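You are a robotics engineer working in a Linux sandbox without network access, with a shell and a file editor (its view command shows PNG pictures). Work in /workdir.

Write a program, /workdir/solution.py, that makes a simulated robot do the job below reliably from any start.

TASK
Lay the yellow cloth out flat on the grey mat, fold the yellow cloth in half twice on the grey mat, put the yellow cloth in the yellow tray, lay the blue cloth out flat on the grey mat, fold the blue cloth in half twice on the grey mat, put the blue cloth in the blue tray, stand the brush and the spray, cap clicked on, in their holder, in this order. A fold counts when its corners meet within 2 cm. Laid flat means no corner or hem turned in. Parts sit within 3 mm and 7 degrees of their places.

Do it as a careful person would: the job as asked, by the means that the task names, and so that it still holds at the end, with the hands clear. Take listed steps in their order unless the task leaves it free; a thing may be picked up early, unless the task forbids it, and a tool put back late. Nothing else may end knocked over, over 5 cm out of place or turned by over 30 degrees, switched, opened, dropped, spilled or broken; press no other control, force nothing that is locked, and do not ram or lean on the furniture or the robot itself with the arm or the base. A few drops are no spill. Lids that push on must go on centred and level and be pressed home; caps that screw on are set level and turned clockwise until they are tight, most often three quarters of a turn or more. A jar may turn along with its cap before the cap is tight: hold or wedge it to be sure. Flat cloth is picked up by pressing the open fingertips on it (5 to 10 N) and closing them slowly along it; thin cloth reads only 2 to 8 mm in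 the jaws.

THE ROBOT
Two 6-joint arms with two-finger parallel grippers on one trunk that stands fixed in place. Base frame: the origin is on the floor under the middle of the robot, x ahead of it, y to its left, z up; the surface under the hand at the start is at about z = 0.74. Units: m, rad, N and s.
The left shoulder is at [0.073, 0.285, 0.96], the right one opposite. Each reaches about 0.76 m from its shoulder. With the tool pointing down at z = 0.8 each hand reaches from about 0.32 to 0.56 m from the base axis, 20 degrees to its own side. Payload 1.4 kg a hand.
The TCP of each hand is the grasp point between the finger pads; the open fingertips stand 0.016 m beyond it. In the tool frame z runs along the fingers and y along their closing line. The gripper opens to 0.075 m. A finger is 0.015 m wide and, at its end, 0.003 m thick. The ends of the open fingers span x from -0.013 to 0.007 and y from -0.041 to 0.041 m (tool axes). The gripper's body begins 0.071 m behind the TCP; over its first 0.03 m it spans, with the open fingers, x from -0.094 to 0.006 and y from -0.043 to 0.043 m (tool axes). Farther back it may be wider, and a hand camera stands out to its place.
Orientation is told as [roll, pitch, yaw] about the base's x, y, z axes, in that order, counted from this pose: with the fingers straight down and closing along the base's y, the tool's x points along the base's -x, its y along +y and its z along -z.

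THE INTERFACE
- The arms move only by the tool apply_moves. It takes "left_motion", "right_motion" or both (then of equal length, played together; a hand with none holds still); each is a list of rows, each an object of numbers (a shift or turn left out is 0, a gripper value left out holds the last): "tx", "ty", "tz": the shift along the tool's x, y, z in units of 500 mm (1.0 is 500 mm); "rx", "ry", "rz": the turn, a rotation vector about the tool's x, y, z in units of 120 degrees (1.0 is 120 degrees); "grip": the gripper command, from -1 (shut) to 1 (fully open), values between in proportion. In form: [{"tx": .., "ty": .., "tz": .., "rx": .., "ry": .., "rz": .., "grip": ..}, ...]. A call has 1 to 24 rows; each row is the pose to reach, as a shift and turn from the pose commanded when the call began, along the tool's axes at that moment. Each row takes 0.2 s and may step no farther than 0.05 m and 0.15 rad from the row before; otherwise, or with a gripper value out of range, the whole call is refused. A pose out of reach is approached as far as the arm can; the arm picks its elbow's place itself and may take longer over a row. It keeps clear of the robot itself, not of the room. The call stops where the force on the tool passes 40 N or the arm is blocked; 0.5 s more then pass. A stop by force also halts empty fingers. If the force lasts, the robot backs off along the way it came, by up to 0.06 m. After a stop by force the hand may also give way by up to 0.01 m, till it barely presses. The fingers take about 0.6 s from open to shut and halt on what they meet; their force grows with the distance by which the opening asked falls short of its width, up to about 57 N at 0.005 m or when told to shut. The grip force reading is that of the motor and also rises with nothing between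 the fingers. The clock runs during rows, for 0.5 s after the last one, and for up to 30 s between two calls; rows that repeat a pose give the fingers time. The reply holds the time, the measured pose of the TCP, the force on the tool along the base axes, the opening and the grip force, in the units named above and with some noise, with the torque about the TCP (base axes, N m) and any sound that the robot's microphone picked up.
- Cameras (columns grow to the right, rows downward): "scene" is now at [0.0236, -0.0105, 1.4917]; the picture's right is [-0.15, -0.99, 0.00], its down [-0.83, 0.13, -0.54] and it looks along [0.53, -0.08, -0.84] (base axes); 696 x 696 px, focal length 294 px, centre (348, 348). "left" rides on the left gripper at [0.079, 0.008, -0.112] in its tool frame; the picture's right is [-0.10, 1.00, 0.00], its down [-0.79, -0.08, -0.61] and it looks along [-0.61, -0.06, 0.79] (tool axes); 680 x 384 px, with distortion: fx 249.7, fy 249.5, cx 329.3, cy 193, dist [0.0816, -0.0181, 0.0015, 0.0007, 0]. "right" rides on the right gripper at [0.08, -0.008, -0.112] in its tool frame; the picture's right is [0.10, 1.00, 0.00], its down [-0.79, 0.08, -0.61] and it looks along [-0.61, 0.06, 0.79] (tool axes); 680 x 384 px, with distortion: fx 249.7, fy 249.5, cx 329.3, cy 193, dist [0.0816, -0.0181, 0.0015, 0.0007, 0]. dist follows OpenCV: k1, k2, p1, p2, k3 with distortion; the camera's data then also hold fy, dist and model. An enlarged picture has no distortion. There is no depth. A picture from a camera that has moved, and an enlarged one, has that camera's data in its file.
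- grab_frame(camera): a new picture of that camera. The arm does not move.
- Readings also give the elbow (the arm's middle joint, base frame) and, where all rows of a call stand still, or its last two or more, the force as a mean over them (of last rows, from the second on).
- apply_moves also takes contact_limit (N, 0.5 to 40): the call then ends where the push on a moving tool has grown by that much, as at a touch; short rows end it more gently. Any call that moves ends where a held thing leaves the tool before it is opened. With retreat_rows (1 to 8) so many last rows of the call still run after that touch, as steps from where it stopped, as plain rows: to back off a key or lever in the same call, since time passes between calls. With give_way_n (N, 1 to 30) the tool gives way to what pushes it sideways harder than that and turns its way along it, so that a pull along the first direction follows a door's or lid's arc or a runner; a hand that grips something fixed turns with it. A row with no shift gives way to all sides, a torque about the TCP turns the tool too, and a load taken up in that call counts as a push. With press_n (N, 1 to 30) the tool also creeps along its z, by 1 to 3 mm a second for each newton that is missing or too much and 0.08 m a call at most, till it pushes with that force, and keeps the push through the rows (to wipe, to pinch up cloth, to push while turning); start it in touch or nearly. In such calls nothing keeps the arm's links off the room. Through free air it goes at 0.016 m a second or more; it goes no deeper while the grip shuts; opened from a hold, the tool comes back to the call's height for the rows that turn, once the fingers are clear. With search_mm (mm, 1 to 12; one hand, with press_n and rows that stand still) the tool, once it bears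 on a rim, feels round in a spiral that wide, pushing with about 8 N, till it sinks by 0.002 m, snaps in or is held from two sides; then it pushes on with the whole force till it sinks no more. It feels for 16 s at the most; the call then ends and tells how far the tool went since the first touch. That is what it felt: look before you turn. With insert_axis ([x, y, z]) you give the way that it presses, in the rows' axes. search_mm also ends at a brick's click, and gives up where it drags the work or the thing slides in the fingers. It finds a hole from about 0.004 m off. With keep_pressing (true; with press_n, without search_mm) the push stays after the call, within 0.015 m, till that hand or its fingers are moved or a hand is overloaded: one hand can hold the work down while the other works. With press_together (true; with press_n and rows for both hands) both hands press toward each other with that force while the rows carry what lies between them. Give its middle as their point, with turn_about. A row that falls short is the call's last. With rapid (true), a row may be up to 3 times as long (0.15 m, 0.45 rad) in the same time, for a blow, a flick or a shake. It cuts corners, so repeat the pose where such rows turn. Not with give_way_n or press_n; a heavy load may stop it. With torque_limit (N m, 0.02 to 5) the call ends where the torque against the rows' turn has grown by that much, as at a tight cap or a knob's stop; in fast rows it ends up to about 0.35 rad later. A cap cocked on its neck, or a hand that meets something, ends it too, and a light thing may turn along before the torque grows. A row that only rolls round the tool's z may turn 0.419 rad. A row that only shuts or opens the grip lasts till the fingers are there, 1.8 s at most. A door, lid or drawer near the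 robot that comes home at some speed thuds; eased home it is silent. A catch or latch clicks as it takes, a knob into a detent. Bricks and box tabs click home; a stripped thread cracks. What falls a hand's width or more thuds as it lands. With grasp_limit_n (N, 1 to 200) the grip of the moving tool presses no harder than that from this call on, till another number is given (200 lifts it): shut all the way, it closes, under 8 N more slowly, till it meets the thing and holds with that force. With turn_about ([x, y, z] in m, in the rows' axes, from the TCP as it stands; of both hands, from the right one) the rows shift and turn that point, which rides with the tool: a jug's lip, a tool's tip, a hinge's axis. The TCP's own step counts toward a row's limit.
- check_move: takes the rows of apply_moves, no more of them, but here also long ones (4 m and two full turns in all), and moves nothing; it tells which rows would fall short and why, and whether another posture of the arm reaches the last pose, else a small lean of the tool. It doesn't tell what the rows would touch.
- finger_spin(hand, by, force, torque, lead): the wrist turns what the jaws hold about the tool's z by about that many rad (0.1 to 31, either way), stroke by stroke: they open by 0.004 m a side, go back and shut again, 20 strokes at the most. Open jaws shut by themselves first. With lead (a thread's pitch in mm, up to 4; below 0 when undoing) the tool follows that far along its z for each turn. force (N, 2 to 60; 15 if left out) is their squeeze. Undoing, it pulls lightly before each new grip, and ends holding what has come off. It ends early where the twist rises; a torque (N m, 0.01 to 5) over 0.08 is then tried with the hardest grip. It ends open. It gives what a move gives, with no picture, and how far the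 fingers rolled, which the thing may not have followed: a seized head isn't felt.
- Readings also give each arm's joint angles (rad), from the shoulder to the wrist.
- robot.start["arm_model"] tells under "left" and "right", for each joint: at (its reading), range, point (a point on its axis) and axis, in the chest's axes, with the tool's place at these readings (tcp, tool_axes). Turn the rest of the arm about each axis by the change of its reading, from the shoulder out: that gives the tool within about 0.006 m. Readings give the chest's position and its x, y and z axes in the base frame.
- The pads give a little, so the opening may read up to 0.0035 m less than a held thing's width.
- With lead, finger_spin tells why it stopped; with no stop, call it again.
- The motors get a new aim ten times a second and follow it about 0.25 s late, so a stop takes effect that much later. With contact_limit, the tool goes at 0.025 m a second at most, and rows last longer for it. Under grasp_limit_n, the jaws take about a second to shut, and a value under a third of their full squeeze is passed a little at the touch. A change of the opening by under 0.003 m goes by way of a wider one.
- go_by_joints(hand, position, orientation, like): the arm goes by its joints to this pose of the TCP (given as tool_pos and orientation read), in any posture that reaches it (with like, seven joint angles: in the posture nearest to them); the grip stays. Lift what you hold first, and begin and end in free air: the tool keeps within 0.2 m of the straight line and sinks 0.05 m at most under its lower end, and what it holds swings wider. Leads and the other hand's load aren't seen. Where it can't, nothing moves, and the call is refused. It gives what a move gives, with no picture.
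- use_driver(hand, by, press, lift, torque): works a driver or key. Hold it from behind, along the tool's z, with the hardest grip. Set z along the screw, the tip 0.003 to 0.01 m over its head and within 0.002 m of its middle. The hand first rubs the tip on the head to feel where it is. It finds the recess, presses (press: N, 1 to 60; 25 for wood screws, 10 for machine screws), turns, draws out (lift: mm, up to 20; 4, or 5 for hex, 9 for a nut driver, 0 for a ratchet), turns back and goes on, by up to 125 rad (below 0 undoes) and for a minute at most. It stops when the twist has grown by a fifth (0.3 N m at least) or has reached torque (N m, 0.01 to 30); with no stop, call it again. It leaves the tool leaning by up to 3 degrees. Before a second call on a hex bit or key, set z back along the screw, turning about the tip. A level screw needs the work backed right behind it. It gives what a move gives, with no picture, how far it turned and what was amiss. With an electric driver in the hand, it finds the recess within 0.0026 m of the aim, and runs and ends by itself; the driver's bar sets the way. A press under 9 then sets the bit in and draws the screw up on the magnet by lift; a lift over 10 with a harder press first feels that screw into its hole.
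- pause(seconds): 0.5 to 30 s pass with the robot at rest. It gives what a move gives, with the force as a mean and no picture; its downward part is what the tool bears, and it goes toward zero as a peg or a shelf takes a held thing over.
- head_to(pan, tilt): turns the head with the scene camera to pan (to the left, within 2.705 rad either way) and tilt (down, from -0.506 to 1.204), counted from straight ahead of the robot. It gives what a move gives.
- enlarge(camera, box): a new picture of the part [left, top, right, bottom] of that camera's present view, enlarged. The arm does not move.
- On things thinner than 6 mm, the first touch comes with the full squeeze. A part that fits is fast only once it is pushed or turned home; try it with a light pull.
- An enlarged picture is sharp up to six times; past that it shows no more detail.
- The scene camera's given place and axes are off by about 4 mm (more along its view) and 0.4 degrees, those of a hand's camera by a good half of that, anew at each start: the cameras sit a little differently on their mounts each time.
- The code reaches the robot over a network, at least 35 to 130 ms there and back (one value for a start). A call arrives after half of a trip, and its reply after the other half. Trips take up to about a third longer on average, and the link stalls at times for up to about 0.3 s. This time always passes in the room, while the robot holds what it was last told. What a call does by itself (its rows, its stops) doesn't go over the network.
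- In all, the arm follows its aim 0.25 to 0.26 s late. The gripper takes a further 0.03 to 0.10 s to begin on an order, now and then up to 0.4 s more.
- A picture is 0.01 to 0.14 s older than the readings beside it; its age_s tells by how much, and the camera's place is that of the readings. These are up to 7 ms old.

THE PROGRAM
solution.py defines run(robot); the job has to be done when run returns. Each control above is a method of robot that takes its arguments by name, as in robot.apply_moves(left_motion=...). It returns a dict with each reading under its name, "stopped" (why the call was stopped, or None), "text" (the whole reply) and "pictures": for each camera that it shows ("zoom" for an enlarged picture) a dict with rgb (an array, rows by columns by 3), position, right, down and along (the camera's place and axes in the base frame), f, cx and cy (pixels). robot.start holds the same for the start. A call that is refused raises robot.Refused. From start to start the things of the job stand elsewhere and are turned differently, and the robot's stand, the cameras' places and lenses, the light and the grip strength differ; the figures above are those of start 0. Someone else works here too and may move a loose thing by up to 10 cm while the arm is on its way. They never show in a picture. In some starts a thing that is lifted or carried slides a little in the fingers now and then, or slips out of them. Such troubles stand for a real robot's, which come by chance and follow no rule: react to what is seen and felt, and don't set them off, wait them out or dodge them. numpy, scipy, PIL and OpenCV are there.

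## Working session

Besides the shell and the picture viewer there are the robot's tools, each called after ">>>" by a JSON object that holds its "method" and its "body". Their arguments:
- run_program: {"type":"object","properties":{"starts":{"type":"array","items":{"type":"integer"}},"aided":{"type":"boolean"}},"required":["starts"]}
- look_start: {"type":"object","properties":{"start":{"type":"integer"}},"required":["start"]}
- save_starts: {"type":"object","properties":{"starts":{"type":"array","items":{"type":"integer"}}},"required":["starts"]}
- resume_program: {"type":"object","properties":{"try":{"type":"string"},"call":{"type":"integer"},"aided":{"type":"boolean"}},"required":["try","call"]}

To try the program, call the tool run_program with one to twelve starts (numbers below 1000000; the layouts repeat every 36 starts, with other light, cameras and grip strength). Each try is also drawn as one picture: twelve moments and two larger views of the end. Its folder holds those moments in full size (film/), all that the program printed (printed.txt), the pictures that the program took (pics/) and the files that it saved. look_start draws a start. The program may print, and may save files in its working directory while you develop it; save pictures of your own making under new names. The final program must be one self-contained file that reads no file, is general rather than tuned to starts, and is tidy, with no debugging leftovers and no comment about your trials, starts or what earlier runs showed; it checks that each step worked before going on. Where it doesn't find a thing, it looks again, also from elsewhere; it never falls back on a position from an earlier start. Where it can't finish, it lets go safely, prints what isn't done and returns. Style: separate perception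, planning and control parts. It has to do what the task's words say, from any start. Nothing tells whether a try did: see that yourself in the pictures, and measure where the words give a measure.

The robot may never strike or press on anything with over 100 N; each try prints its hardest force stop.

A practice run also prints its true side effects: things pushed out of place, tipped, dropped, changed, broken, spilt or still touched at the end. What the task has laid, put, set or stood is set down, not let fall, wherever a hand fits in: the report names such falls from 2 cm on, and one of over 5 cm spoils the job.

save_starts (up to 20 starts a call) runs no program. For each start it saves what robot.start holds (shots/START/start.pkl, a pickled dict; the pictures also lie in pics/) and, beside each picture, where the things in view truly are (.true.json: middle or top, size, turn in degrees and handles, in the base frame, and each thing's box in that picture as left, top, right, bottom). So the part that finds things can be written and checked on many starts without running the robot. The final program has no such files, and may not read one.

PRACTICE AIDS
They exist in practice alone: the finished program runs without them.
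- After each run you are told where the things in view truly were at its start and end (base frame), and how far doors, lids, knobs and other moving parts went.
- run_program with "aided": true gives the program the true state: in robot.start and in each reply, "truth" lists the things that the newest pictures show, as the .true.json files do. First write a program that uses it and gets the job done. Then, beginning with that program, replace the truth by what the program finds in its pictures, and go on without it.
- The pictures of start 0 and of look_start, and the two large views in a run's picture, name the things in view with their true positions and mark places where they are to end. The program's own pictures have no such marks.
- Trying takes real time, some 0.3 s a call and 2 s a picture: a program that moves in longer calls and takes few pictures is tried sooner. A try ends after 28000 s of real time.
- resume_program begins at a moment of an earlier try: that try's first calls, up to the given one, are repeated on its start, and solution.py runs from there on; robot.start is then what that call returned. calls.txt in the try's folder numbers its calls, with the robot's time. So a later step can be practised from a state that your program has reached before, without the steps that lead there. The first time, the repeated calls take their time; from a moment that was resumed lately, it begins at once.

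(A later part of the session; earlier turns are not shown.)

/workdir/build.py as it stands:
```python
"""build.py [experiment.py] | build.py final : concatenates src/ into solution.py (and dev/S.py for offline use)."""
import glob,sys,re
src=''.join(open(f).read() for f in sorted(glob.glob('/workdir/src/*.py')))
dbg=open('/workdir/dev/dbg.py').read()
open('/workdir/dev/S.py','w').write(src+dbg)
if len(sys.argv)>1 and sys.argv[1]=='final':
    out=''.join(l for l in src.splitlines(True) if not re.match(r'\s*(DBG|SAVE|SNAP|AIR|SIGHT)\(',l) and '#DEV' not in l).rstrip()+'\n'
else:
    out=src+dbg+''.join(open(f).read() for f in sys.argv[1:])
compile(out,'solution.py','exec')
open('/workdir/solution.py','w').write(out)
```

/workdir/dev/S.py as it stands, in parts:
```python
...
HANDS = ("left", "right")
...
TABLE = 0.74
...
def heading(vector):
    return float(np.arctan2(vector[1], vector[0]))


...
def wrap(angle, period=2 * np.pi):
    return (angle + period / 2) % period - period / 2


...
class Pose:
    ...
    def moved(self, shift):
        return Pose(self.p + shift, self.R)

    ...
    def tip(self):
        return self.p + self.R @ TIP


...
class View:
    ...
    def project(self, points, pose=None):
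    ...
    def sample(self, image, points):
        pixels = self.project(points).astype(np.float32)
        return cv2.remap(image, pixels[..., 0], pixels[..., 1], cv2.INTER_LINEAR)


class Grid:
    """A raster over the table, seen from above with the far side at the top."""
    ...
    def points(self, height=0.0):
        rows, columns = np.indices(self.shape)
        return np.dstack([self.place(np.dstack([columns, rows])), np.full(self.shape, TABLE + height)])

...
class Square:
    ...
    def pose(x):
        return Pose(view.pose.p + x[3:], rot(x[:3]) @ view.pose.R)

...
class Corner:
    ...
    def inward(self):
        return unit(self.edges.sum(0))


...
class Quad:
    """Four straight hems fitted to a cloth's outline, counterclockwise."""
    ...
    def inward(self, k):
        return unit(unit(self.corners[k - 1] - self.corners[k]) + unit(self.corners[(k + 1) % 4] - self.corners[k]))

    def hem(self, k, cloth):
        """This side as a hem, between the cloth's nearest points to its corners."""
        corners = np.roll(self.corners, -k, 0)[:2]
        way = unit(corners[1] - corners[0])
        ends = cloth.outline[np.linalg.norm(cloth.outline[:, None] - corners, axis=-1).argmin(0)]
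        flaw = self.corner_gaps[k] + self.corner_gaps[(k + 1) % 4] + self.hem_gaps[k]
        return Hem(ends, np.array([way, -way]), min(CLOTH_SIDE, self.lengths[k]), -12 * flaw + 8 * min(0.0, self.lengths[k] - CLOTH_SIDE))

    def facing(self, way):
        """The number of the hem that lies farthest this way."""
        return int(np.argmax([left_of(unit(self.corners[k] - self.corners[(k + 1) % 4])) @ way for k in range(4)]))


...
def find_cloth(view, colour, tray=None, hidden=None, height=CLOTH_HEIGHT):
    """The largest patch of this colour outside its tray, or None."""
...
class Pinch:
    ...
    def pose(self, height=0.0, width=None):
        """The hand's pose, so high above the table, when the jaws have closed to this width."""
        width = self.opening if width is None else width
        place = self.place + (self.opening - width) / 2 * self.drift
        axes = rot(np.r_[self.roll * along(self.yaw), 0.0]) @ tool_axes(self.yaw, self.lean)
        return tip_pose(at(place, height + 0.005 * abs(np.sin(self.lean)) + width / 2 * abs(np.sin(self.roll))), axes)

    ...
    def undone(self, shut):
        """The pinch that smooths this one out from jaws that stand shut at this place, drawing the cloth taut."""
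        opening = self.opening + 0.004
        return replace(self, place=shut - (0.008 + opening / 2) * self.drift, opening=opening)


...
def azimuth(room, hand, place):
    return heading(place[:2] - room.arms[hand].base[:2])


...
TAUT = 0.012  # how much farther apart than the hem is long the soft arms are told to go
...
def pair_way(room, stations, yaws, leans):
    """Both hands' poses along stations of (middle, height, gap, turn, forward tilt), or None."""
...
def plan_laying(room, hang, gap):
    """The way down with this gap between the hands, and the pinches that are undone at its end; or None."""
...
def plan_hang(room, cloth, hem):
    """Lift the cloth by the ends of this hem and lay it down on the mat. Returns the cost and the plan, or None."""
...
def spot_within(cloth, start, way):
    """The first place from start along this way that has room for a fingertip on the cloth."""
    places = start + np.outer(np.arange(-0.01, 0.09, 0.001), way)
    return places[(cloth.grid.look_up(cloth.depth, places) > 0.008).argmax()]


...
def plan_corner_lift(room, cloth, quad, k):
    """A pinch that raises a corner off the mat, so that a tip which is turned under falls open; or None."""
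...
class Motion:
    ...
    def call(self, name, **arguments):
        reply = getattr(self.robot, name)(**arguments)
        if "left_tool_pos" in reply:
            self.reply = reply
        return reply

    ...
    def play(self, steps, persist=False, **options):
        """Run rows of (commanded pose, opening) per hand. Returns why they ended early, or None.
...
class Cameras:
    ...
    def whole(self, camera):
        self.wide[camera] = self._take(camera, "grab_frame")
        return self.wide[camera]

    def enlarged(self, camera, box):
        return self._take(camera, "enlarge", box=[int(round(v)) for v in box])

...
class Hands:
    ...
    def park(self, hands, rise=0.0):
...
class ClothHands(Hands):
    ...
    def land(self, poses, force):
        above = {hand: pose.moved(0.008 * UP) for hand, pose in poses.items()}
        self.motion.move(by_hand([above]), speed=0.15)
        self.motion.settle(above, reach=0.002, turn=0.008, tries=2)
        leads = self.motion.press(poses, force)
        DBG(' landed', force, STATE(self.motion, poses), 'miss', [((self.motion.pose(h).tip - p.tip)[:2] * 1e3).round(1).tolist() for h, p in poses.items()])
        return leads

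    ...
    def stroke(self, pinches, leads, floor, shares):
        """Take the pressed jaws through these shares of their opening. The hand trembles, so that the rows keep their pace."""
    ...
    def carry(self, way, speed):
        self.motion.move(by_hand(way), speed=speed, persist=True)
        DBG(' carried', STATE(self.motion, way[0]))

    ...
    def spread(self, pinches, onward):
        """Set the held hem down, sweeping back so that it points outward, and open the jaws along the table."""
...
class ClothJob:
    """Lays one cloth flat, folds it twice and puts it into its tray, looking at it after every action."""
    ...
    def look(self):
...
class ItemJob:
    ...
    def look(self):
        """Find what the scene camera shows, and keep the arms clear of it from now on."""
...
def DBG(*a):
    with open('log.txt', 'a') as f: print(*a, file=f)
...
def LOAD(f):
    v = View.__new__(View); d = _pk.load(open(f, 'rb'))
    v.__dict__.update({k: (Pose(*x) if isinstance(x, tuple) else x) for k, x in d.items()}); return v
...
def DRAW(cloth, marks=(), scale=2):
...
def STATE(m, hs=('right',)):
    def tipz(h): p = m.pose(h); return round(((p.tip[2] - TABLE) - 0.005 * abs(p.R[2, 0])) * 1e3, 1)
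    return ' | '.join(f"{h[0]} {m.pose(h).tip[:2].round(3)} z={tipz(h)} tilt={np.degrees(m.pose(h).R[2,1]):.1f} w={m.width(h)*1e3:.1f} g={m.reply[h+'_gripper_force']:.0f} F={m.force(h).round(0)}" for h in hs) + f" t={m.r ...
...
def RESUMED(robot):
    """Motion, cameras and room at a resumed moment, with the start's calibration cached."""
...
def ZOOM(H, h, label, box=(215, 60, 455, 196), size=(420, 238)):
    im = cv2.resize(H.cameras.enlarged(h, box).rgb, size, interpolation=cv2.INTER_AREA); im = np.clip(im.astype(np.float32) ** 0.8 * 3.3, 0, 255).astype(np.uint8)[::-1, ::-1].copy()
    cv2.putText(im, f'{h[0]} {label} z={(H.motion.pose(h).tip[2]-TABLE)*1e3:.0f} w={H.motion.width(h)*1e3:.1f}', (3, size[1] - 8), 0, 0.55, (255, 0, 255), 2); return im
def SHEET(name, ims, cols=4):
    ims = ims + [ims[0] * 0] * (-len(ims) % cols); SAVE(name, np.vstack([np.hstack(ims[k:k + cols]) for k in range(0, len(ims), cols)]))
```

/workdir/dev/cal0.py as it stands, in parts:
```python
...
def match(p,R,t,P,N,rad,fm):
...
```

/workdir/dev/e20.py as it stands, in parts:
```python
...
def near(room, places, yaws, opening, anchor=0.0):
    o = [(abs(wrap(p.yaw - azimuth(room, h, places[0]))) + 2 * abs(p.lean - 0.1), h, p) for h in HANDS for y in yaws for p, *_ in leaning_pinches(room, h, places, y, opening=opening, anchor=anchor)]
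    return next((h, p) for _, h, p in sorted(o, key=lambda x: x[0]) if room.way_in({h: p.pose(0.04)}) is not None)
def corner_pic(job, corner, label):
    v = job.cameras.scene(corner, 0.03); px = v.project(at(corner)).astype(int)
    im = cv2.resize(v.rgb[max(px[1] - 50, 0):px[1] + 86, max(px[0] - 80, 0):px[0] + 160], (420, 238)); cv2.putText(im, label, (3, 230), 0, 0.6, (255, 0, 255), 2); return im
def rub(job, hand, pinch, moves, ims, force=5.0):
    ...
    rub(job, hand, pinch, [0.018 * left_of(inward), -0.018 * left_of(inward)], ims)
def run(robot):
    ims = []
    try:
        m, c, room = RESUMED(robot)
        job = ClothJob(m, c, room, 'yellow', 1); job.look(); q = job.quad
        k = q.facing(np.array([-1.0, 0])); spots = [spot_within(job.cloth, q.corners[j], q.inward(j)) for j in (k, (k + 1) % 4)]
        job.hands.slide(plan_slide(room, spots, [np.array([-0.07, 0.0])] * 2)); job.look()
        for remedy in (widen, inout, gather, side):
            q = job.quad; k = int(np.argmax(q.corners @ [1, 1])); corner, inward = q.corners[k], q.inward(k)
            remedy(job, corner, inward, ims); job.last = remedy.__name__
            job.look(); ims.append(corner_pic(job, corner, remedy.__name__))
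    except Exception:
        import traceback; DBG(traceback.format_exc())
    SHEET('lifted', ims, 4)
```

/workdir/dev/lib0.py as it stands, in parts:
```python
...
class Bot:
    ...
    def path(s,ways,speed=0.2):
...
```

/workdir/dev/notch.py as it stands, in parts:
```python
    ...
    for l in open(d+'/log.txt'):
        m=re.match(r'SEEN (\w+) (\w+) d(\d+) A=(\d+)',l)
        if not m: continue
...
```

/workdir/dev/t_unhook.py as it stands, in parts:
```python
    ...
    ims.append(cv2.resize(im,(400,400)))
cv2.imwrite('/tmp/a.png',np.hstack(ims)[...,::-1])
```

```bash
cd /workdir; grep SEEN runs/033_start9/log.txt | cut -c1-120 | sed -n 3,11p; python3 - <<'E'
import sys,glob,re; sys.path.insert(0,'dev')
from S import *
rows=[]
for run,idx in (('033_start9',range(2,10)),('034_start12',(1,2,5,6,7,9,10)),('034_start5',(3,4,5,6,7,9)),('033_start10',(3,4,7,8))):
    L=[re.match(r'SEEN (\w+) (\w+) d(\d+)',l) for l in open(f'runs/{run}/log.txt') if l.startswith('SEEN')]
    for i in idx:
        m=L[i]; cl=find_cloth(LOAD(glob.glob(f'runs/{run}/d{int(m[3])-1:03d}_*.pk')[0]),m[1]); q=Quad(cl); t=[]
        for k in np.argsort([wrap(heading(c-q.middle)) for c in q.corners])[[1,3]]:
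            g=Grid(q.corners[k]+0.018*q.inward(k),0.028,0.0005); t.append(cl.view.sample(cl.view.rgb,g.points(0.002)))
        im=np.vstack(t)[...,::-1].copy(); im=np.clip(im.astype(np.float32)*1.35,0,255).astype(np.uint8); cv2.putText(im,run[2:3]+'/'+run[9:]+' '+m[2][-4:],(2,12),0,0.42,(255,255,255),1); rows.append(np.pad(im,((0,3),(0,3),(0,0))))
rows+=[rows[0]*0]*(-len(rows)%13)
cv2.imwrite('/tmp/a.png',np.vstack([np.hstack(rows[k:k+13]) for k in range(0,len(rows),13)]))
E
```

```text
SEEN yellow hang d007 A=638 len [258, 250, 248, 259] cgap [1, 14, 1, 14] hgap 4 tips [1.0, 0.0, 0.9, 0.0] over 21 [#74 t
SEEN yellow corner_lift d011 A=638 len [255, 251, 254, 256] cgap [0, 13, 1, 17] hgap 4 tips [1.0, 0.1, 0.9, 0.0] over 3 
SEEN yellow corner_pull d013 A=618 len [247, 258, 254, 239] cgap [9, 1, 18, 0] hgap 9 tips [0.0, 1.0, 0.0, 0.9] over 3 [
SEEN yellow stretch d015 A=626 len [256, 254, 247, 246] cgap [0, 17, 1, 9] hgap 7 tips [1.0, 0.0, 1.0, 0.1] over 4 [#117
SEEN yellow corner_lift d019 A=624 len [247, 251, 256, 247] cgap [10, 0, 13, 1] hgap 4 tips [0.1, 1.0, 0.1, 1.0] over 20
SEEN yellow corner_lift d023 A=629 len [251, 250, 252, 254] cgap [1, 11, 2, 15] hgap 3 tips [1.0, 0.1, 1.0, 0.0] over 7 
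SEEN yellow corner_lift d027 A=624 len [253, 246, 251, 251] cgap [8, 0, 7, 1] hgap 3 tips [0.3, 1.0, 0.4, 0.9] over 23 [
SEEN yellow hang d029 A=644 len [256, 251, 252, 258] cgap [1, 7, 1, 2] hgap 2 tips [0.9, 0.4, 0.9, 1.0] over 20 [#192 t=
SEEN yellow shift d031 A=643 len [257, 251, 255, 254] cgap [1, 7, 1, 1] hgap 2 tips [0.9, 0.4, 0.9, 1.0] over -14 [#203 
```

View /tmp/a.png

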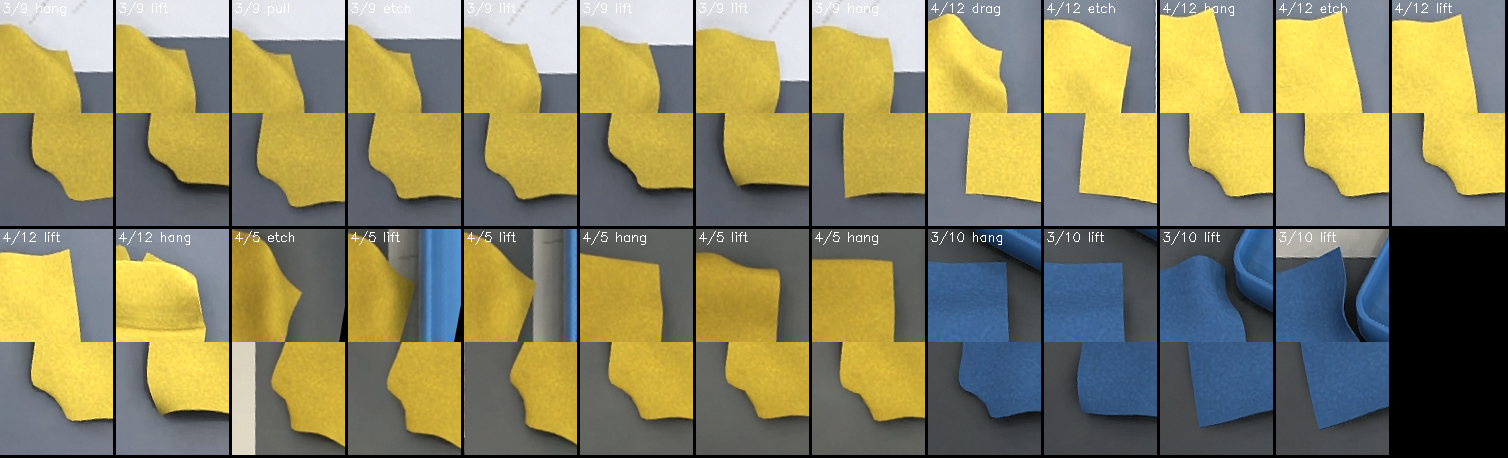

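```bash
cd /workdir; python3 - <<'E'
import sys,glob,re; sys.path.insert(0,'dev')
from S import *
t=[]
for run in ('036','037'):
    v=LOAD(sorted(glob.glob(f'runs/{run}_start2/d*_heap.pk'))[-1]); g=Grid([0.60,0.18],0.07,0.0004); t.append(v.sample(v.rgb,g.points(0.002))[...,::-1])
fs=sorted(glob.glob('runs/036_start2/pics/*zoom*.png')); ims=[i for i in map(cv2.imread,fs) if i.shape[0]<500][-11:]
z=[cv2.resize(i[::-1,::-1][0:200,150:420],(351,260),interpolation=cv2.INTER_CUBIC) for i in (ims[0],ims[2],ims[7],ims[8],ims[9],ims[10])]
t=[cv2.resize(x,(520,520)) for x in t]
im=np.hstack([np.vstack([np.hstack(z[:3]),np.hstack(z[3:])]),t[0]])
cv2.imwrite('/tmp/a.jpg',np.clip(im.astype(np.float32)*1.3,0,255).astype(np.uint8))
E
```

```text
(no output)
```

View /tmp/a.jpg

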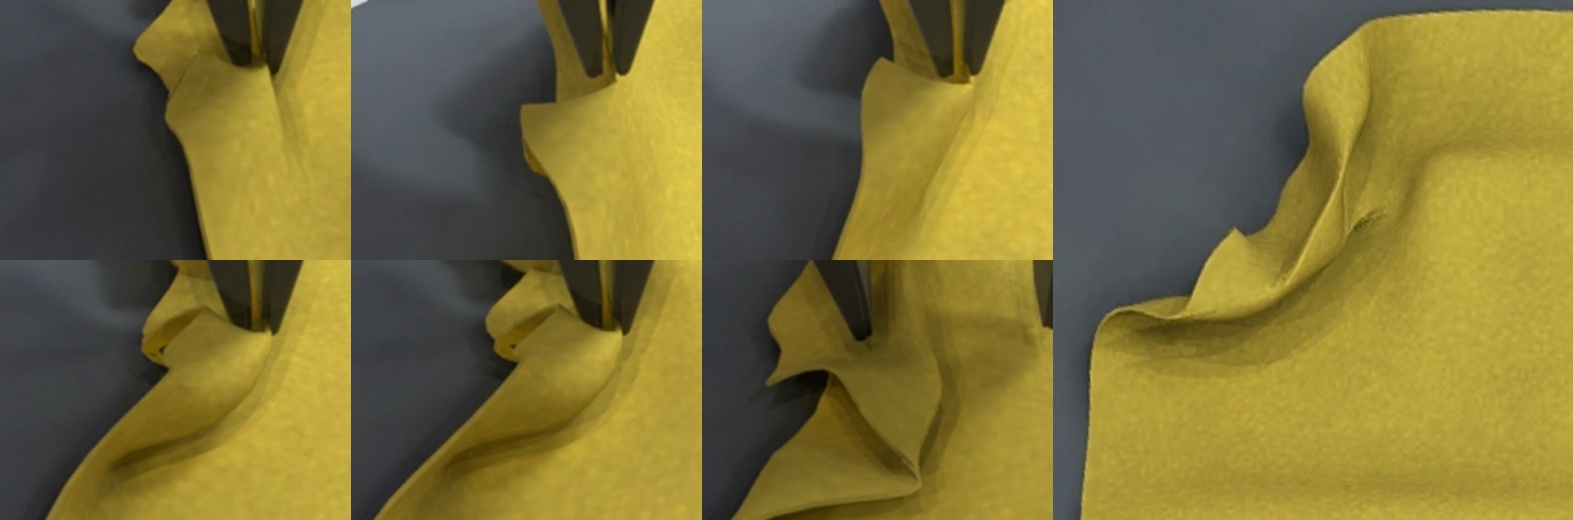

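```bash
cd /workdir; python3 - <<'E'
s=open('dev/e20.py').read()
a=s.index('def run(robot)')
s=s[:a]+'''def diagonal(job, corner, inward, ims):
    q = job.quad; spot = spot_within(job.cloth, corner + 0.353 * inward, -inward)
    hand, pinch = near(job.room, [spot, spot + 0.04 * inward], azimuth(job.room, 'right', spot) + np.array([0, 0.5, -0.5]), 0.0)
    rub(job, hand, pinch, [0.04 * inward], [])
def lift(job, corner, inward, ims):
    H = job.hands; q = job.quad; k = int(np.argmax(q.corners @ [1, 1]))
    pinches = plan_corner_lift(job.room, job.cloth, q, k); (hand, pinch), = pinches.items()
    H.pinch(pinches); ims.append(ZOOM(H, hand, 'closed', (200, 40, 470, 192)))
    pinches = {hand: pinch.undone(H.motion.pose(hand).tip[:2])}; pinch = pinches[hand]
    H.carry([{hand: pinch.pose(0.065, 0.0).moved(np.r_[-0.012 * inward, 0])}], 0.08); ims.append(ZOOM(H, hand, 'up', (200, 40, 470, 192)))
    H.carry([{hand: pinch.pose(0.04, 0.0).moved(np.r_[-0.016 * inward, 0])}], 0.08); ims.append(ZOOM(H, hand, 'mid', (200, 40, 470, 192)))
    leads = H.land({hand: pinch.pose(0.001, 0.0)}, H.SMOOTHING); ims.append(ZOOM(H, hand, 'down', (200, 40, 470, 192)))
    H.stroke(pinches, leads, 0.001, H.OPEN); H.park([hand], 0.04)
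def hang(job, corner, inward, ims):
    q = job.quad; job.hands.hang(plan_hang(job.room, job.cloth, q.hem(q.facing(np.array([-1.0, 0])), job.cloth))[1])
def run(robot):
    ims = []
    try:
        m, c, room = RESUMED(robot)
        job = ClothJob(m, c, room, 'yellow', 1); job.look(); q = job.quad
        for remedy in (diagonal, gather, lift, hang):
            q = job.quad; k = int(np.argmax(q.corners @ [1, 1])); corner, inward = q.corners[k], q.inward(k)
            remedy(job, corner, inward, ims); job.last = remedy.__name__
            job.look(); ims.append(corner_pic(job, job.quad.corners[int(np.argmax(job.quad.corners @ [1, 1]))], remedy.__name__))
    except Exception:
        import traceback; DBG(traceback.format_exc())
    SHEET('lifted', ims, 4)
'''
open('dev/e20.py','w').write(s)
E
python3 build.py dev/e20.py; python3 -c "import solution"
```

```text
(no output)
```

>>> {"method": "resume_program", "body": {"try": "034_start2", "call": 89}}

```text
start 2: the program ran to its end; ended at 210 s after 76 calls; force stops 0; side effects: none; picture: runs/042_start2/film.png
truly, at the start (base frame, m): yellow cloth middle [0.459, 0.367, 0.754]; grey mat top [0.533, 0.11, 0.74], turned -90.0 degrees; yellow tray top [0.673, 0.382, 0.744], turned -90.0 degrees; blue cloth middle [0.456, -0.201, 0.755]; blue tray top [0.673, -0.162, 0.744], turned -90.0 degrees; screen spray middle [0.468, -0.334, 0.786], turned -16.0 degrees; dust brush middle [0.409, -0.401, 0.787], turned -177.0 degrees; spray cap middle [0.392, -0.275, 0.754], turned 106.0 degrees; blue tray middle [0.673, -0.162, 0.75], turned -90.0 degrees
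truly, at the end (base frame, m): yellow cloth middle [0.541, 0.092, 0.741]; grey mat top [0.533, 0.11, 0.74], turned -90.0 degrees; yellow tray top [0.673, 0.382, 0.744], turned -90.0 degrees; blue cloth middle [0.456, -0.201, 0.755]; blue tray top [0.673, -0.162, 0.744], turned -90.0 degrees; screen spray middle [0.468, -0.334, 0.786], turned -16.0 degrees; dust brush middle [0.409, -0.401, 0.787], turned -177.0 degrees; spray cap middle [0.392, -0.275, 0.754], turned 106.0 degrees
```

```bash
cd /workdir; grep -v "landed\|carried" runs/042_start2/log.txt | cut -c1-200| tail -16; cp runs/042_start2/d*_lifted.jpg /tmp/a.jpg
```

```text
/workdir/runs/042_start2 Square(middle=array([0.5372, 0.1072]), yaw=0.0) [#5 t=125.9 real=5]
 TRAY yellow [0.142 0.273] 1.0
SEEN yellow heap d002 A=639 len [257, 255, 249, 252] cgap [1, 3, 0, 16] hgap 2 tips [1.0, 1.0, 1.0, 0.0] over -17 [#7 t=125.9 real=9]
 rub r [ 0.371 -0.065] z=-0.5 tilt=-0.1 w=0.1 g=42 F=[ 3.  4. 10.] t=136.1 #15
SEEN yellow diagonal d004 A=637 len [257, 255, 250, 250] cgap [1, 3, 1, 16] hgap 2 tips [1.0, 1.0, 1.0, 0.0] over 15 [#20 t=140.4 real=33]
{'left': Pinch(place=array([0.5863, 0.1642]), yaw=np.float64(-0.7598695109450522), lean=np.float64(0.3999999999999998), opening=0.042, anchor=np.float64(-1.0), roll=np.float64(-0.03))}
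SEEN yellow gather d006 A=631 len [255, 252, 251, 253] cgap [1, 2, 1, 27] hgap 13 tips [1.0, 1.0, 1.0, 0.0] over 12 [#36 t=157.2 real=67]
 closed l [0.545 0.116] z=1.2 tilt=1.8 w=1.6 g=55 F=[4. 1. 9.] t=166.5 #43
SEEN yellow lift d008 A=632 len [251, 252, 252, 256] cgap [3, 1, 27, 1] hgap 13 tips [1.0, 1.0, 0.0, 1.0] over -12 [#57 t=179.2 real=118]
 closed l [0.42 0.2 ] z=0.4 tilt=-0.6 w=2.0 g=55 F=[-3.  1. 10.] | r [ 0.414 -0.034] z=-0.1 tilt=0.3 w=5.4 g=13 F=[-1.  0. 10.] t=189.6 #63
 gap 0.232 0.232
 pressed l [0.489 0.211] z=0.8 tilt=0.1 w=1.9 g=55 F=[-1.  1.  9.] | r [ 0.488 -0.022] z=3.2 tilt=0.2 w=1.7 g=55 F=[-8. -4.  1.] t=202.2 #70
 spread l [0.47  0.213] z=2.2 tilt=3.5 w=49.2 g=0 F=[ 4. -0.  8.] | r [ 0.449 -0.021] z=2.3 tilt=-0.9 w=49.8 g=0 F=[5. 1. 3.] t=205.0 #71 [29, 8]
SEEN yellow hang d010 A=640 len [254, 250, 253, 258] cgap [3, 1, 20, 3] hgap 4 tips [1.0, 1.0, 0.0, 1.0] over -19 [#75 t=209.5 real=209]
```

View /tmp/a.jpg

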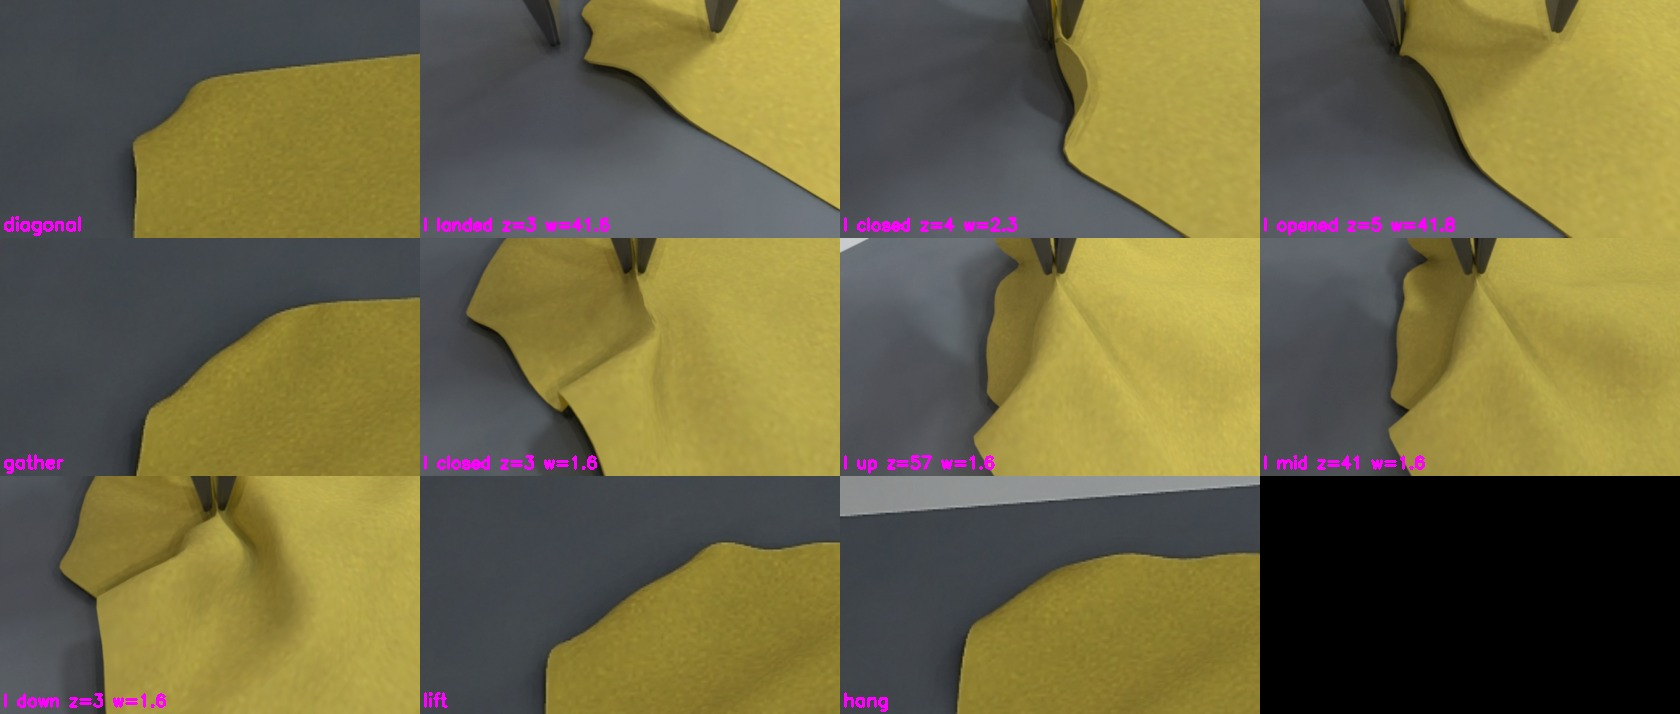

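```bash
cd /workdir; python3 - <<'E'
import cv2,glob,numpy as np
a=cv2.imread(glob.glob('runs/038_start2/d*_lifted.jpg')[0])
cs=[a[y-60:y+15,x-55:x+45] for x,y in ((255,80),(650,168),(1050,172),(1445,173),(250,482),(650,495),(1050,482))]
fs=sorted(glob.glob('runs/038_start2/pics/*zoom*.png')); z=cv2.imread(fs[-1]); cs.append(z[145:220,190:290])
cs=[cv2.resize(x,(360,270),interpolation=cv2.INTER_CUBIC) for x in cs]
cv2.imwrite('/tmp/a.jpg',np.vstack([np.hstack(cs[:4]),np.hstack(cs[4:])]))
E
sed -n 1,200p runs/038_start2/log.txt | cut -c1-170 | head -14; ls runs/038_start2/film
```

```text
/workdir/runs/038_start2 Square(middle=array([0.5372, 0.1072]), yaw=0.0) [#5 t=125.9 real=5]
 TRAY yellow [0.142 0.273] 1.0
SEEN yellow heap d002 A=639 len [257, 255, 249, 252] cgap [1, 3, 0, 16] hgap 2 tips [1.0, 1.0, 1.0, 0.0] over -17 [#7 t=125.9 real=8]
 landed 7.0 l [0.425 0.206] z=0.4 tilt=-0.6 w=41.5 g=0 F=[-1. -0.  9.] | r [ 0.432 -0.029] z=-0.0 tilt=0.5 w=42.1 g=0 F=[-3. -2.  8.] t=133.4 #11 miss [[-2.0, -0.3], [-1.
 closed l [0.425 0.206] z=0.5 tilt=-0.7 w=0.0 g=14 F=[ 1. -0. 11.] | r [ 0.436 -0.029] z=-0.0 tilt=-0.4 w=0.0 g=1 F=[-0.  0.  8.] t=136.0 #12
 landed 11.0 l [0.425 0.204] z=-0.1 tilt=-0.1 w=42.5 g=0 F=[-1.  0. 11.] | r [ 0.433 -0.03 ] z=-1.0 tilt=0.3 w=41.6 g=0 F=[-4. -4. 12.] t=146.8 #17 miss [[-2.1, -1.9], [-
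 closed l [0.427 0.205] z=0.0 tilt=0.2 w=2.9 g=12 F=[ 1. -2. 10.] | r [ 0.438 -0.029] z=-1.0 tilt=-0.6 w=2.5 g=6 F=[-0. -0. 13.] t=149.6 #18
 carried l [0.64  0.214] z=220.2 tilt=31.2 w=2.4 g=9 F=[-3. -0. -2.] | r [ 0.642 -0.028] z=217.1 tilt=-35.8 w=1.9 g=5 F=[ 0.  1. -1.] t=152.4 #19
 carried l [0.745 0.217] z=219.4 tilt=47.0 w=2.4 g=9 F=[-12.   1.  -2.] | r [ 0.745 -0.024] z=218.9 tilt=-47.4 w=1.9 g=6 F=[-12.  -5.   0.] t=153.7 #21
 carried l [0.747 0.216] z=258.0 tilt=48.7 w=2.4 g=10 F=[ 5. -1. -1.] | r [ 0.747 -0.025] z=254.7 tilt=-48.3 w=1.8 g=6 F=[ 3.  2. -2.] t=157.2 #25
 carried l [0.543 0.212] z=62.3 tilt=0.4 w=2.4 g=10 F=[ 1.  1. -0.] | r [ 0.543 -0.023] z=59.5 tilt=-10.1 w=1.9 g=6 F=[-7. -4. -0.] t=168.2 #33
 carried l [0.474 0.212] z=25.0 tilt=5.4 w=2.4 g=9 F=[ 8. -2. -2.] | r [ 0.475 -0.024] z=23.6 tilt=-5.2 w=1.9 g=5 F=[5. 4. 0.] t=169.6 #34
 pressed l [0.49  0.212] z=1.5 tilt=5.9 w=2.4 g=9 F=[ 0. -1.  3.] | r [ 0.491 -0.021] z=1.4 tilt=-5.8 w=1.9 g=6 F=[-3. -2.  7.] t=173.6 #38
 spread l [0.462 0.212] z=4.1 tilt=8.8 w=50.1 g=0 F=[ 5. -1.  0.] | r [ 0.47 -0.02] z=5.0 tilt=-9.0 w=49.8 g=0 F=[6. 2. 7.] t=176.6 #39 [20, 28]
00_122s.png
01_126s.png
02_126s.png
03_133s.png
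04_143s.png
05_152s.png
06_152s.png
07_163s.png
08_172s.png
09_182s.png
10_182s.png
11_183s.png
```

View /tmp/a.jpg

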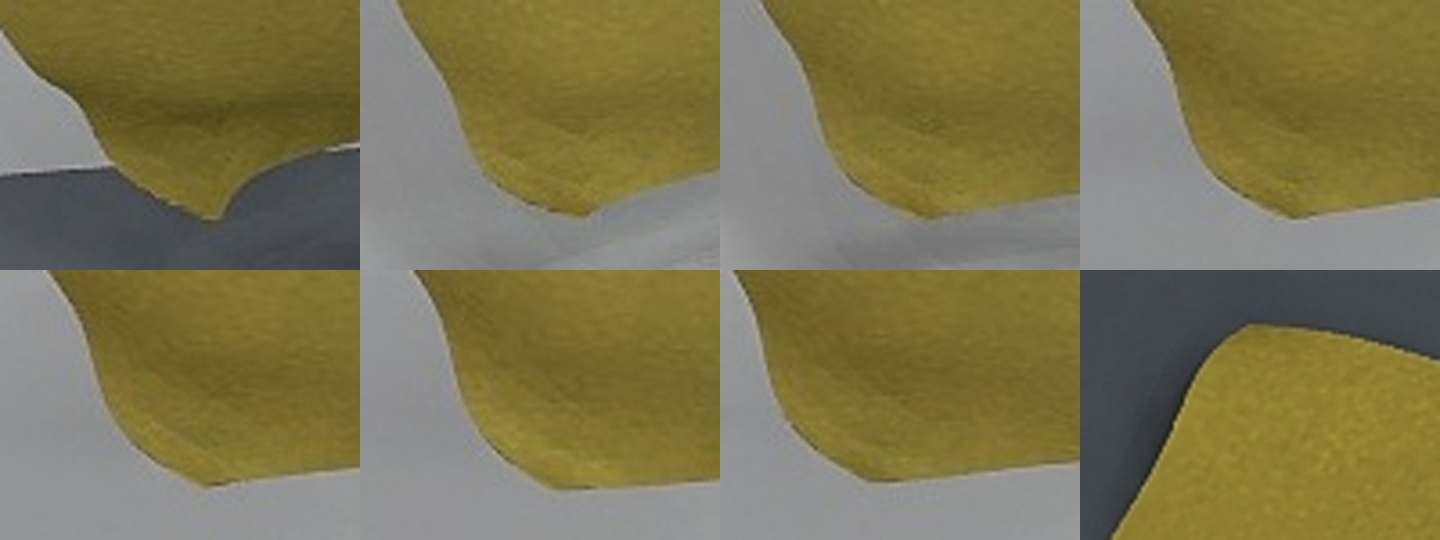

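```bash
cd /workdir; cp dev/e20.py dev/e20_rub.py; cat > dev/e20.py <<'E'
def DEV_HOOK(job): pass
def run(robot):
    ims = []; top = []
    try:
        m, c, room = RESUMED(robot)
        job = ClothJob(m, c, room, 'yellow', 1); job.look(); H = job.hands; q = job.quad
        plan = plan_hang(room, job.cloth, q.hem(q.facing(np.array([-1.0, 0])), job.cloth))[1]
        def pic(label):
            p = m.pose('left').tip - [0, 0, 0.18]
            px = c.wide['scene'].project(p); im = cv2.resize(c.enlarged('scene', [*(px - 58), *(px + 58)]).rgb[273:423, 248:448], (280, 210))
            im = np.clip(im.astype(np.float32) ** 0.8 * 3.3, 0, 255).astype(np.uint8)
            cv2.putText(im, f"{label} z={(m.pose('left').tip[2] - TABLE) * 1e3:.0f}", (3, 200), 0, 0.6, (255, 0, 255), 2)
            px = c.whole('left').project(p); z = c.enlarged('left', [px[0] - 57, max(px[1] - 32, 0), px[0] + 57, max(px[1] - 32, 0) + 64]).rgb[:, 84:596]
            ims.append(np.vstack([im, cv2.resize(np.clip(z.astype(np.float32) ** 0.8 * 3.3, 0, 255).astype(np.uint8), (280, 210))]))
        H.pinch(plan.pinches); y = plan.end[1]; L = plan.length
        def go(*xs, speed=0.15):
            H.carry(pair_way(room, [(np.array([x, y]), z, plan.gap + TAUT, 0.0, 0.0) for x, z in xs], plan.yaws, dict.fromkeys(HANDS, 0.1)), speed)
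        go((0.45, 0.05), (0.5, 0.15), (0.52, L + 0.07)); m.call('pause', seconds=1.5); pic('top')
        m.call('pause', seconds=12); pic('waited')
        for label, d, n in (('z', [0, 0, 0.06], 3), ('x', [0.06, 0, 0], 3), ('X', [0.07, 0, 0], 6)):
            d = np.array(d); base = dict(m.command)
            m.play({h: [(base[h].moved(s * d), 0.0) for s in (1, -1) * n + (0,) * 8] for h in HANDS}, rapid=True, persist=True); pic(label); DBG(label, STATE(m, HANDS))
        H.carry(plan.way[-1:], 0.15)
        gap = min(plan.gap + 0.004, H.gap() - 0.002)
        way, pinches = plan_laying(room, plan, gap) or plan_laying(room, plan, plan.gap)
        H.carry(way, 0.16); H.spread(pinches, plan.onward); H.park(HANDS, 0.05)
        job.look(); ims.append(cv2.resize(DRAW(job.cloth)[:420, :280], (280, 420)))
    except Exception:
        import traceback; DBG(traceback.format_exc())
    SHEET('lifted', ims, 6)
E
python3 build.py dev/e20.py; python3 -c "import solution"
```

```text
(no output)
```

>>> {"method": "resume_program", "body": {"try": "034_start2", "call": 89}}

```text
start 2: the program ran to its end; ended at 193 s after 47 calls; force stops 0; side effects: none; picture: runs/043_start2/film.png
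truly, at the start (base frame, m): yellow cloth middle [0.459, 0.367, 0.754]; grey mat top [0.533, 0.11, 0.74], turned -90.0 degrees; yellow tray top [0.673, 0.382, 0.744], turned -90.0 degrees; blue cloth middle [0.456, -0.201, 0.755]; blue tray top [0.673, -0.162, 0.744], turned -90.0 degrees; screen spray middle [0.468, -0.334, 0.786], turned -16.0 degrees; dust brush middle [0.409, -0.401, 0.787], turned -177.0 degrees; spray cap middle [0.392, -0.275, 0.754], turned 106.0 degrees; blue tray middle [0.673, -0.162, 0.75], turned -90.0 degrees
truly, at the end (base frame, m): yellow cloth middle [0.542, 0.095, 0.741]; grey mat top [0.533, 0.11, 0.74], turned -90.0 degrees; yellow tray top [0.673, 0.382, 0.744], turned -90.0 degrees; blue cloth middle [0.456, -0.201, 0.755]; blue tray top [0.673, -0.162, 0.744], turned -90.0 degrees; screen spray middle [0.468, -0.334, 0.786], turned -16.0 degrees; dust brush middle [0.409, -0.401, 0.787], turned -177.0 degrees; spray cap middle [0.392, -0.275, 0.754], turned 106.0 degrees
```

```bash
cd /workdir; grep -v "landed\|carried" runs/043_start2/log.txt | cut -c1-200| tail -9; cp runs/043_start2/d*_lifted.jpg /tmp/a.jpg
```

```text
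 TRAY yellow [0.142 0.273] 1.0
SEEN yellow heap d002 A=639 len [257, 255, 249, 252] cgap [1, 3, 0, 16] hgap 2 tips [1.0, 1.0, 1.0, 0.0] over -17 [#7 t=125.9 real=8]
 closed l [0.42  0.206] z=0.2 tilt=-0.7 w=1.4 g=55 F=[-1.  0. 10.] | r [ 0.428 -0.032] z=0.2 tilt=0.3 w=2.3 g=6 F=[-1. -0.  6.] t=141.8 #14
z l [0.521 0.215] z=265.8 tilt=17.3 w=1.4 g=55 F=[-4.  0. -2.] | r [ 0.519 -0.025] z=261.6 tilt=-23.7 w=2.3 g=7 F=[-2. -1. -3.] t=163.5 #27
x l [0.519 0.215] z=266.4 tilt=17.4 w=1.4 g=55 F=[-5.  1. -4.] | r [ 0.521 -0.025] z=270.2 tilt=-24.6 w=2.3 g=6 F=[-6. -3. -2.] t=167.7 #31
X l [0.521 0.214] z=266.9 tilt=17.1 w=1.5 g=55 F=[-5.  0. -3.] | r [ 0.521 -0.027] z=267.5 tilt=-24.6 w=2.3 g=6 F=[-5. -3. -2.] t=174.2 #35
 pressed l [0.492 0.215] z=0.7 tilt=0.4 w=1.5 g=55 F=[-4.  2. 10.] | r [ 0.49  -0.022] z=1.9 tilt=-0.4 w=2.3 g=6 F=[7. 5. 3.] t=185.2 #42
 spread l [0.478 0.215] z=1.9 tilt=3.6 w=49.9 g=0 F=[5. 0. 9.] | r [ 0.453 -0.022] z=2.1 tilt=-1.4 w=50.0 g=0 F=[4. 1. 3.] t=188.2 #43 [37, 12]
SEEN yellow heap d004 A=632 len [256, 254, 243, 255] cgap [3, 1, 16, 0] hgap 5 tips [1.0, 1.0, 0.0, 0.9] over -23 [#47 t=192.9 real=204]
```

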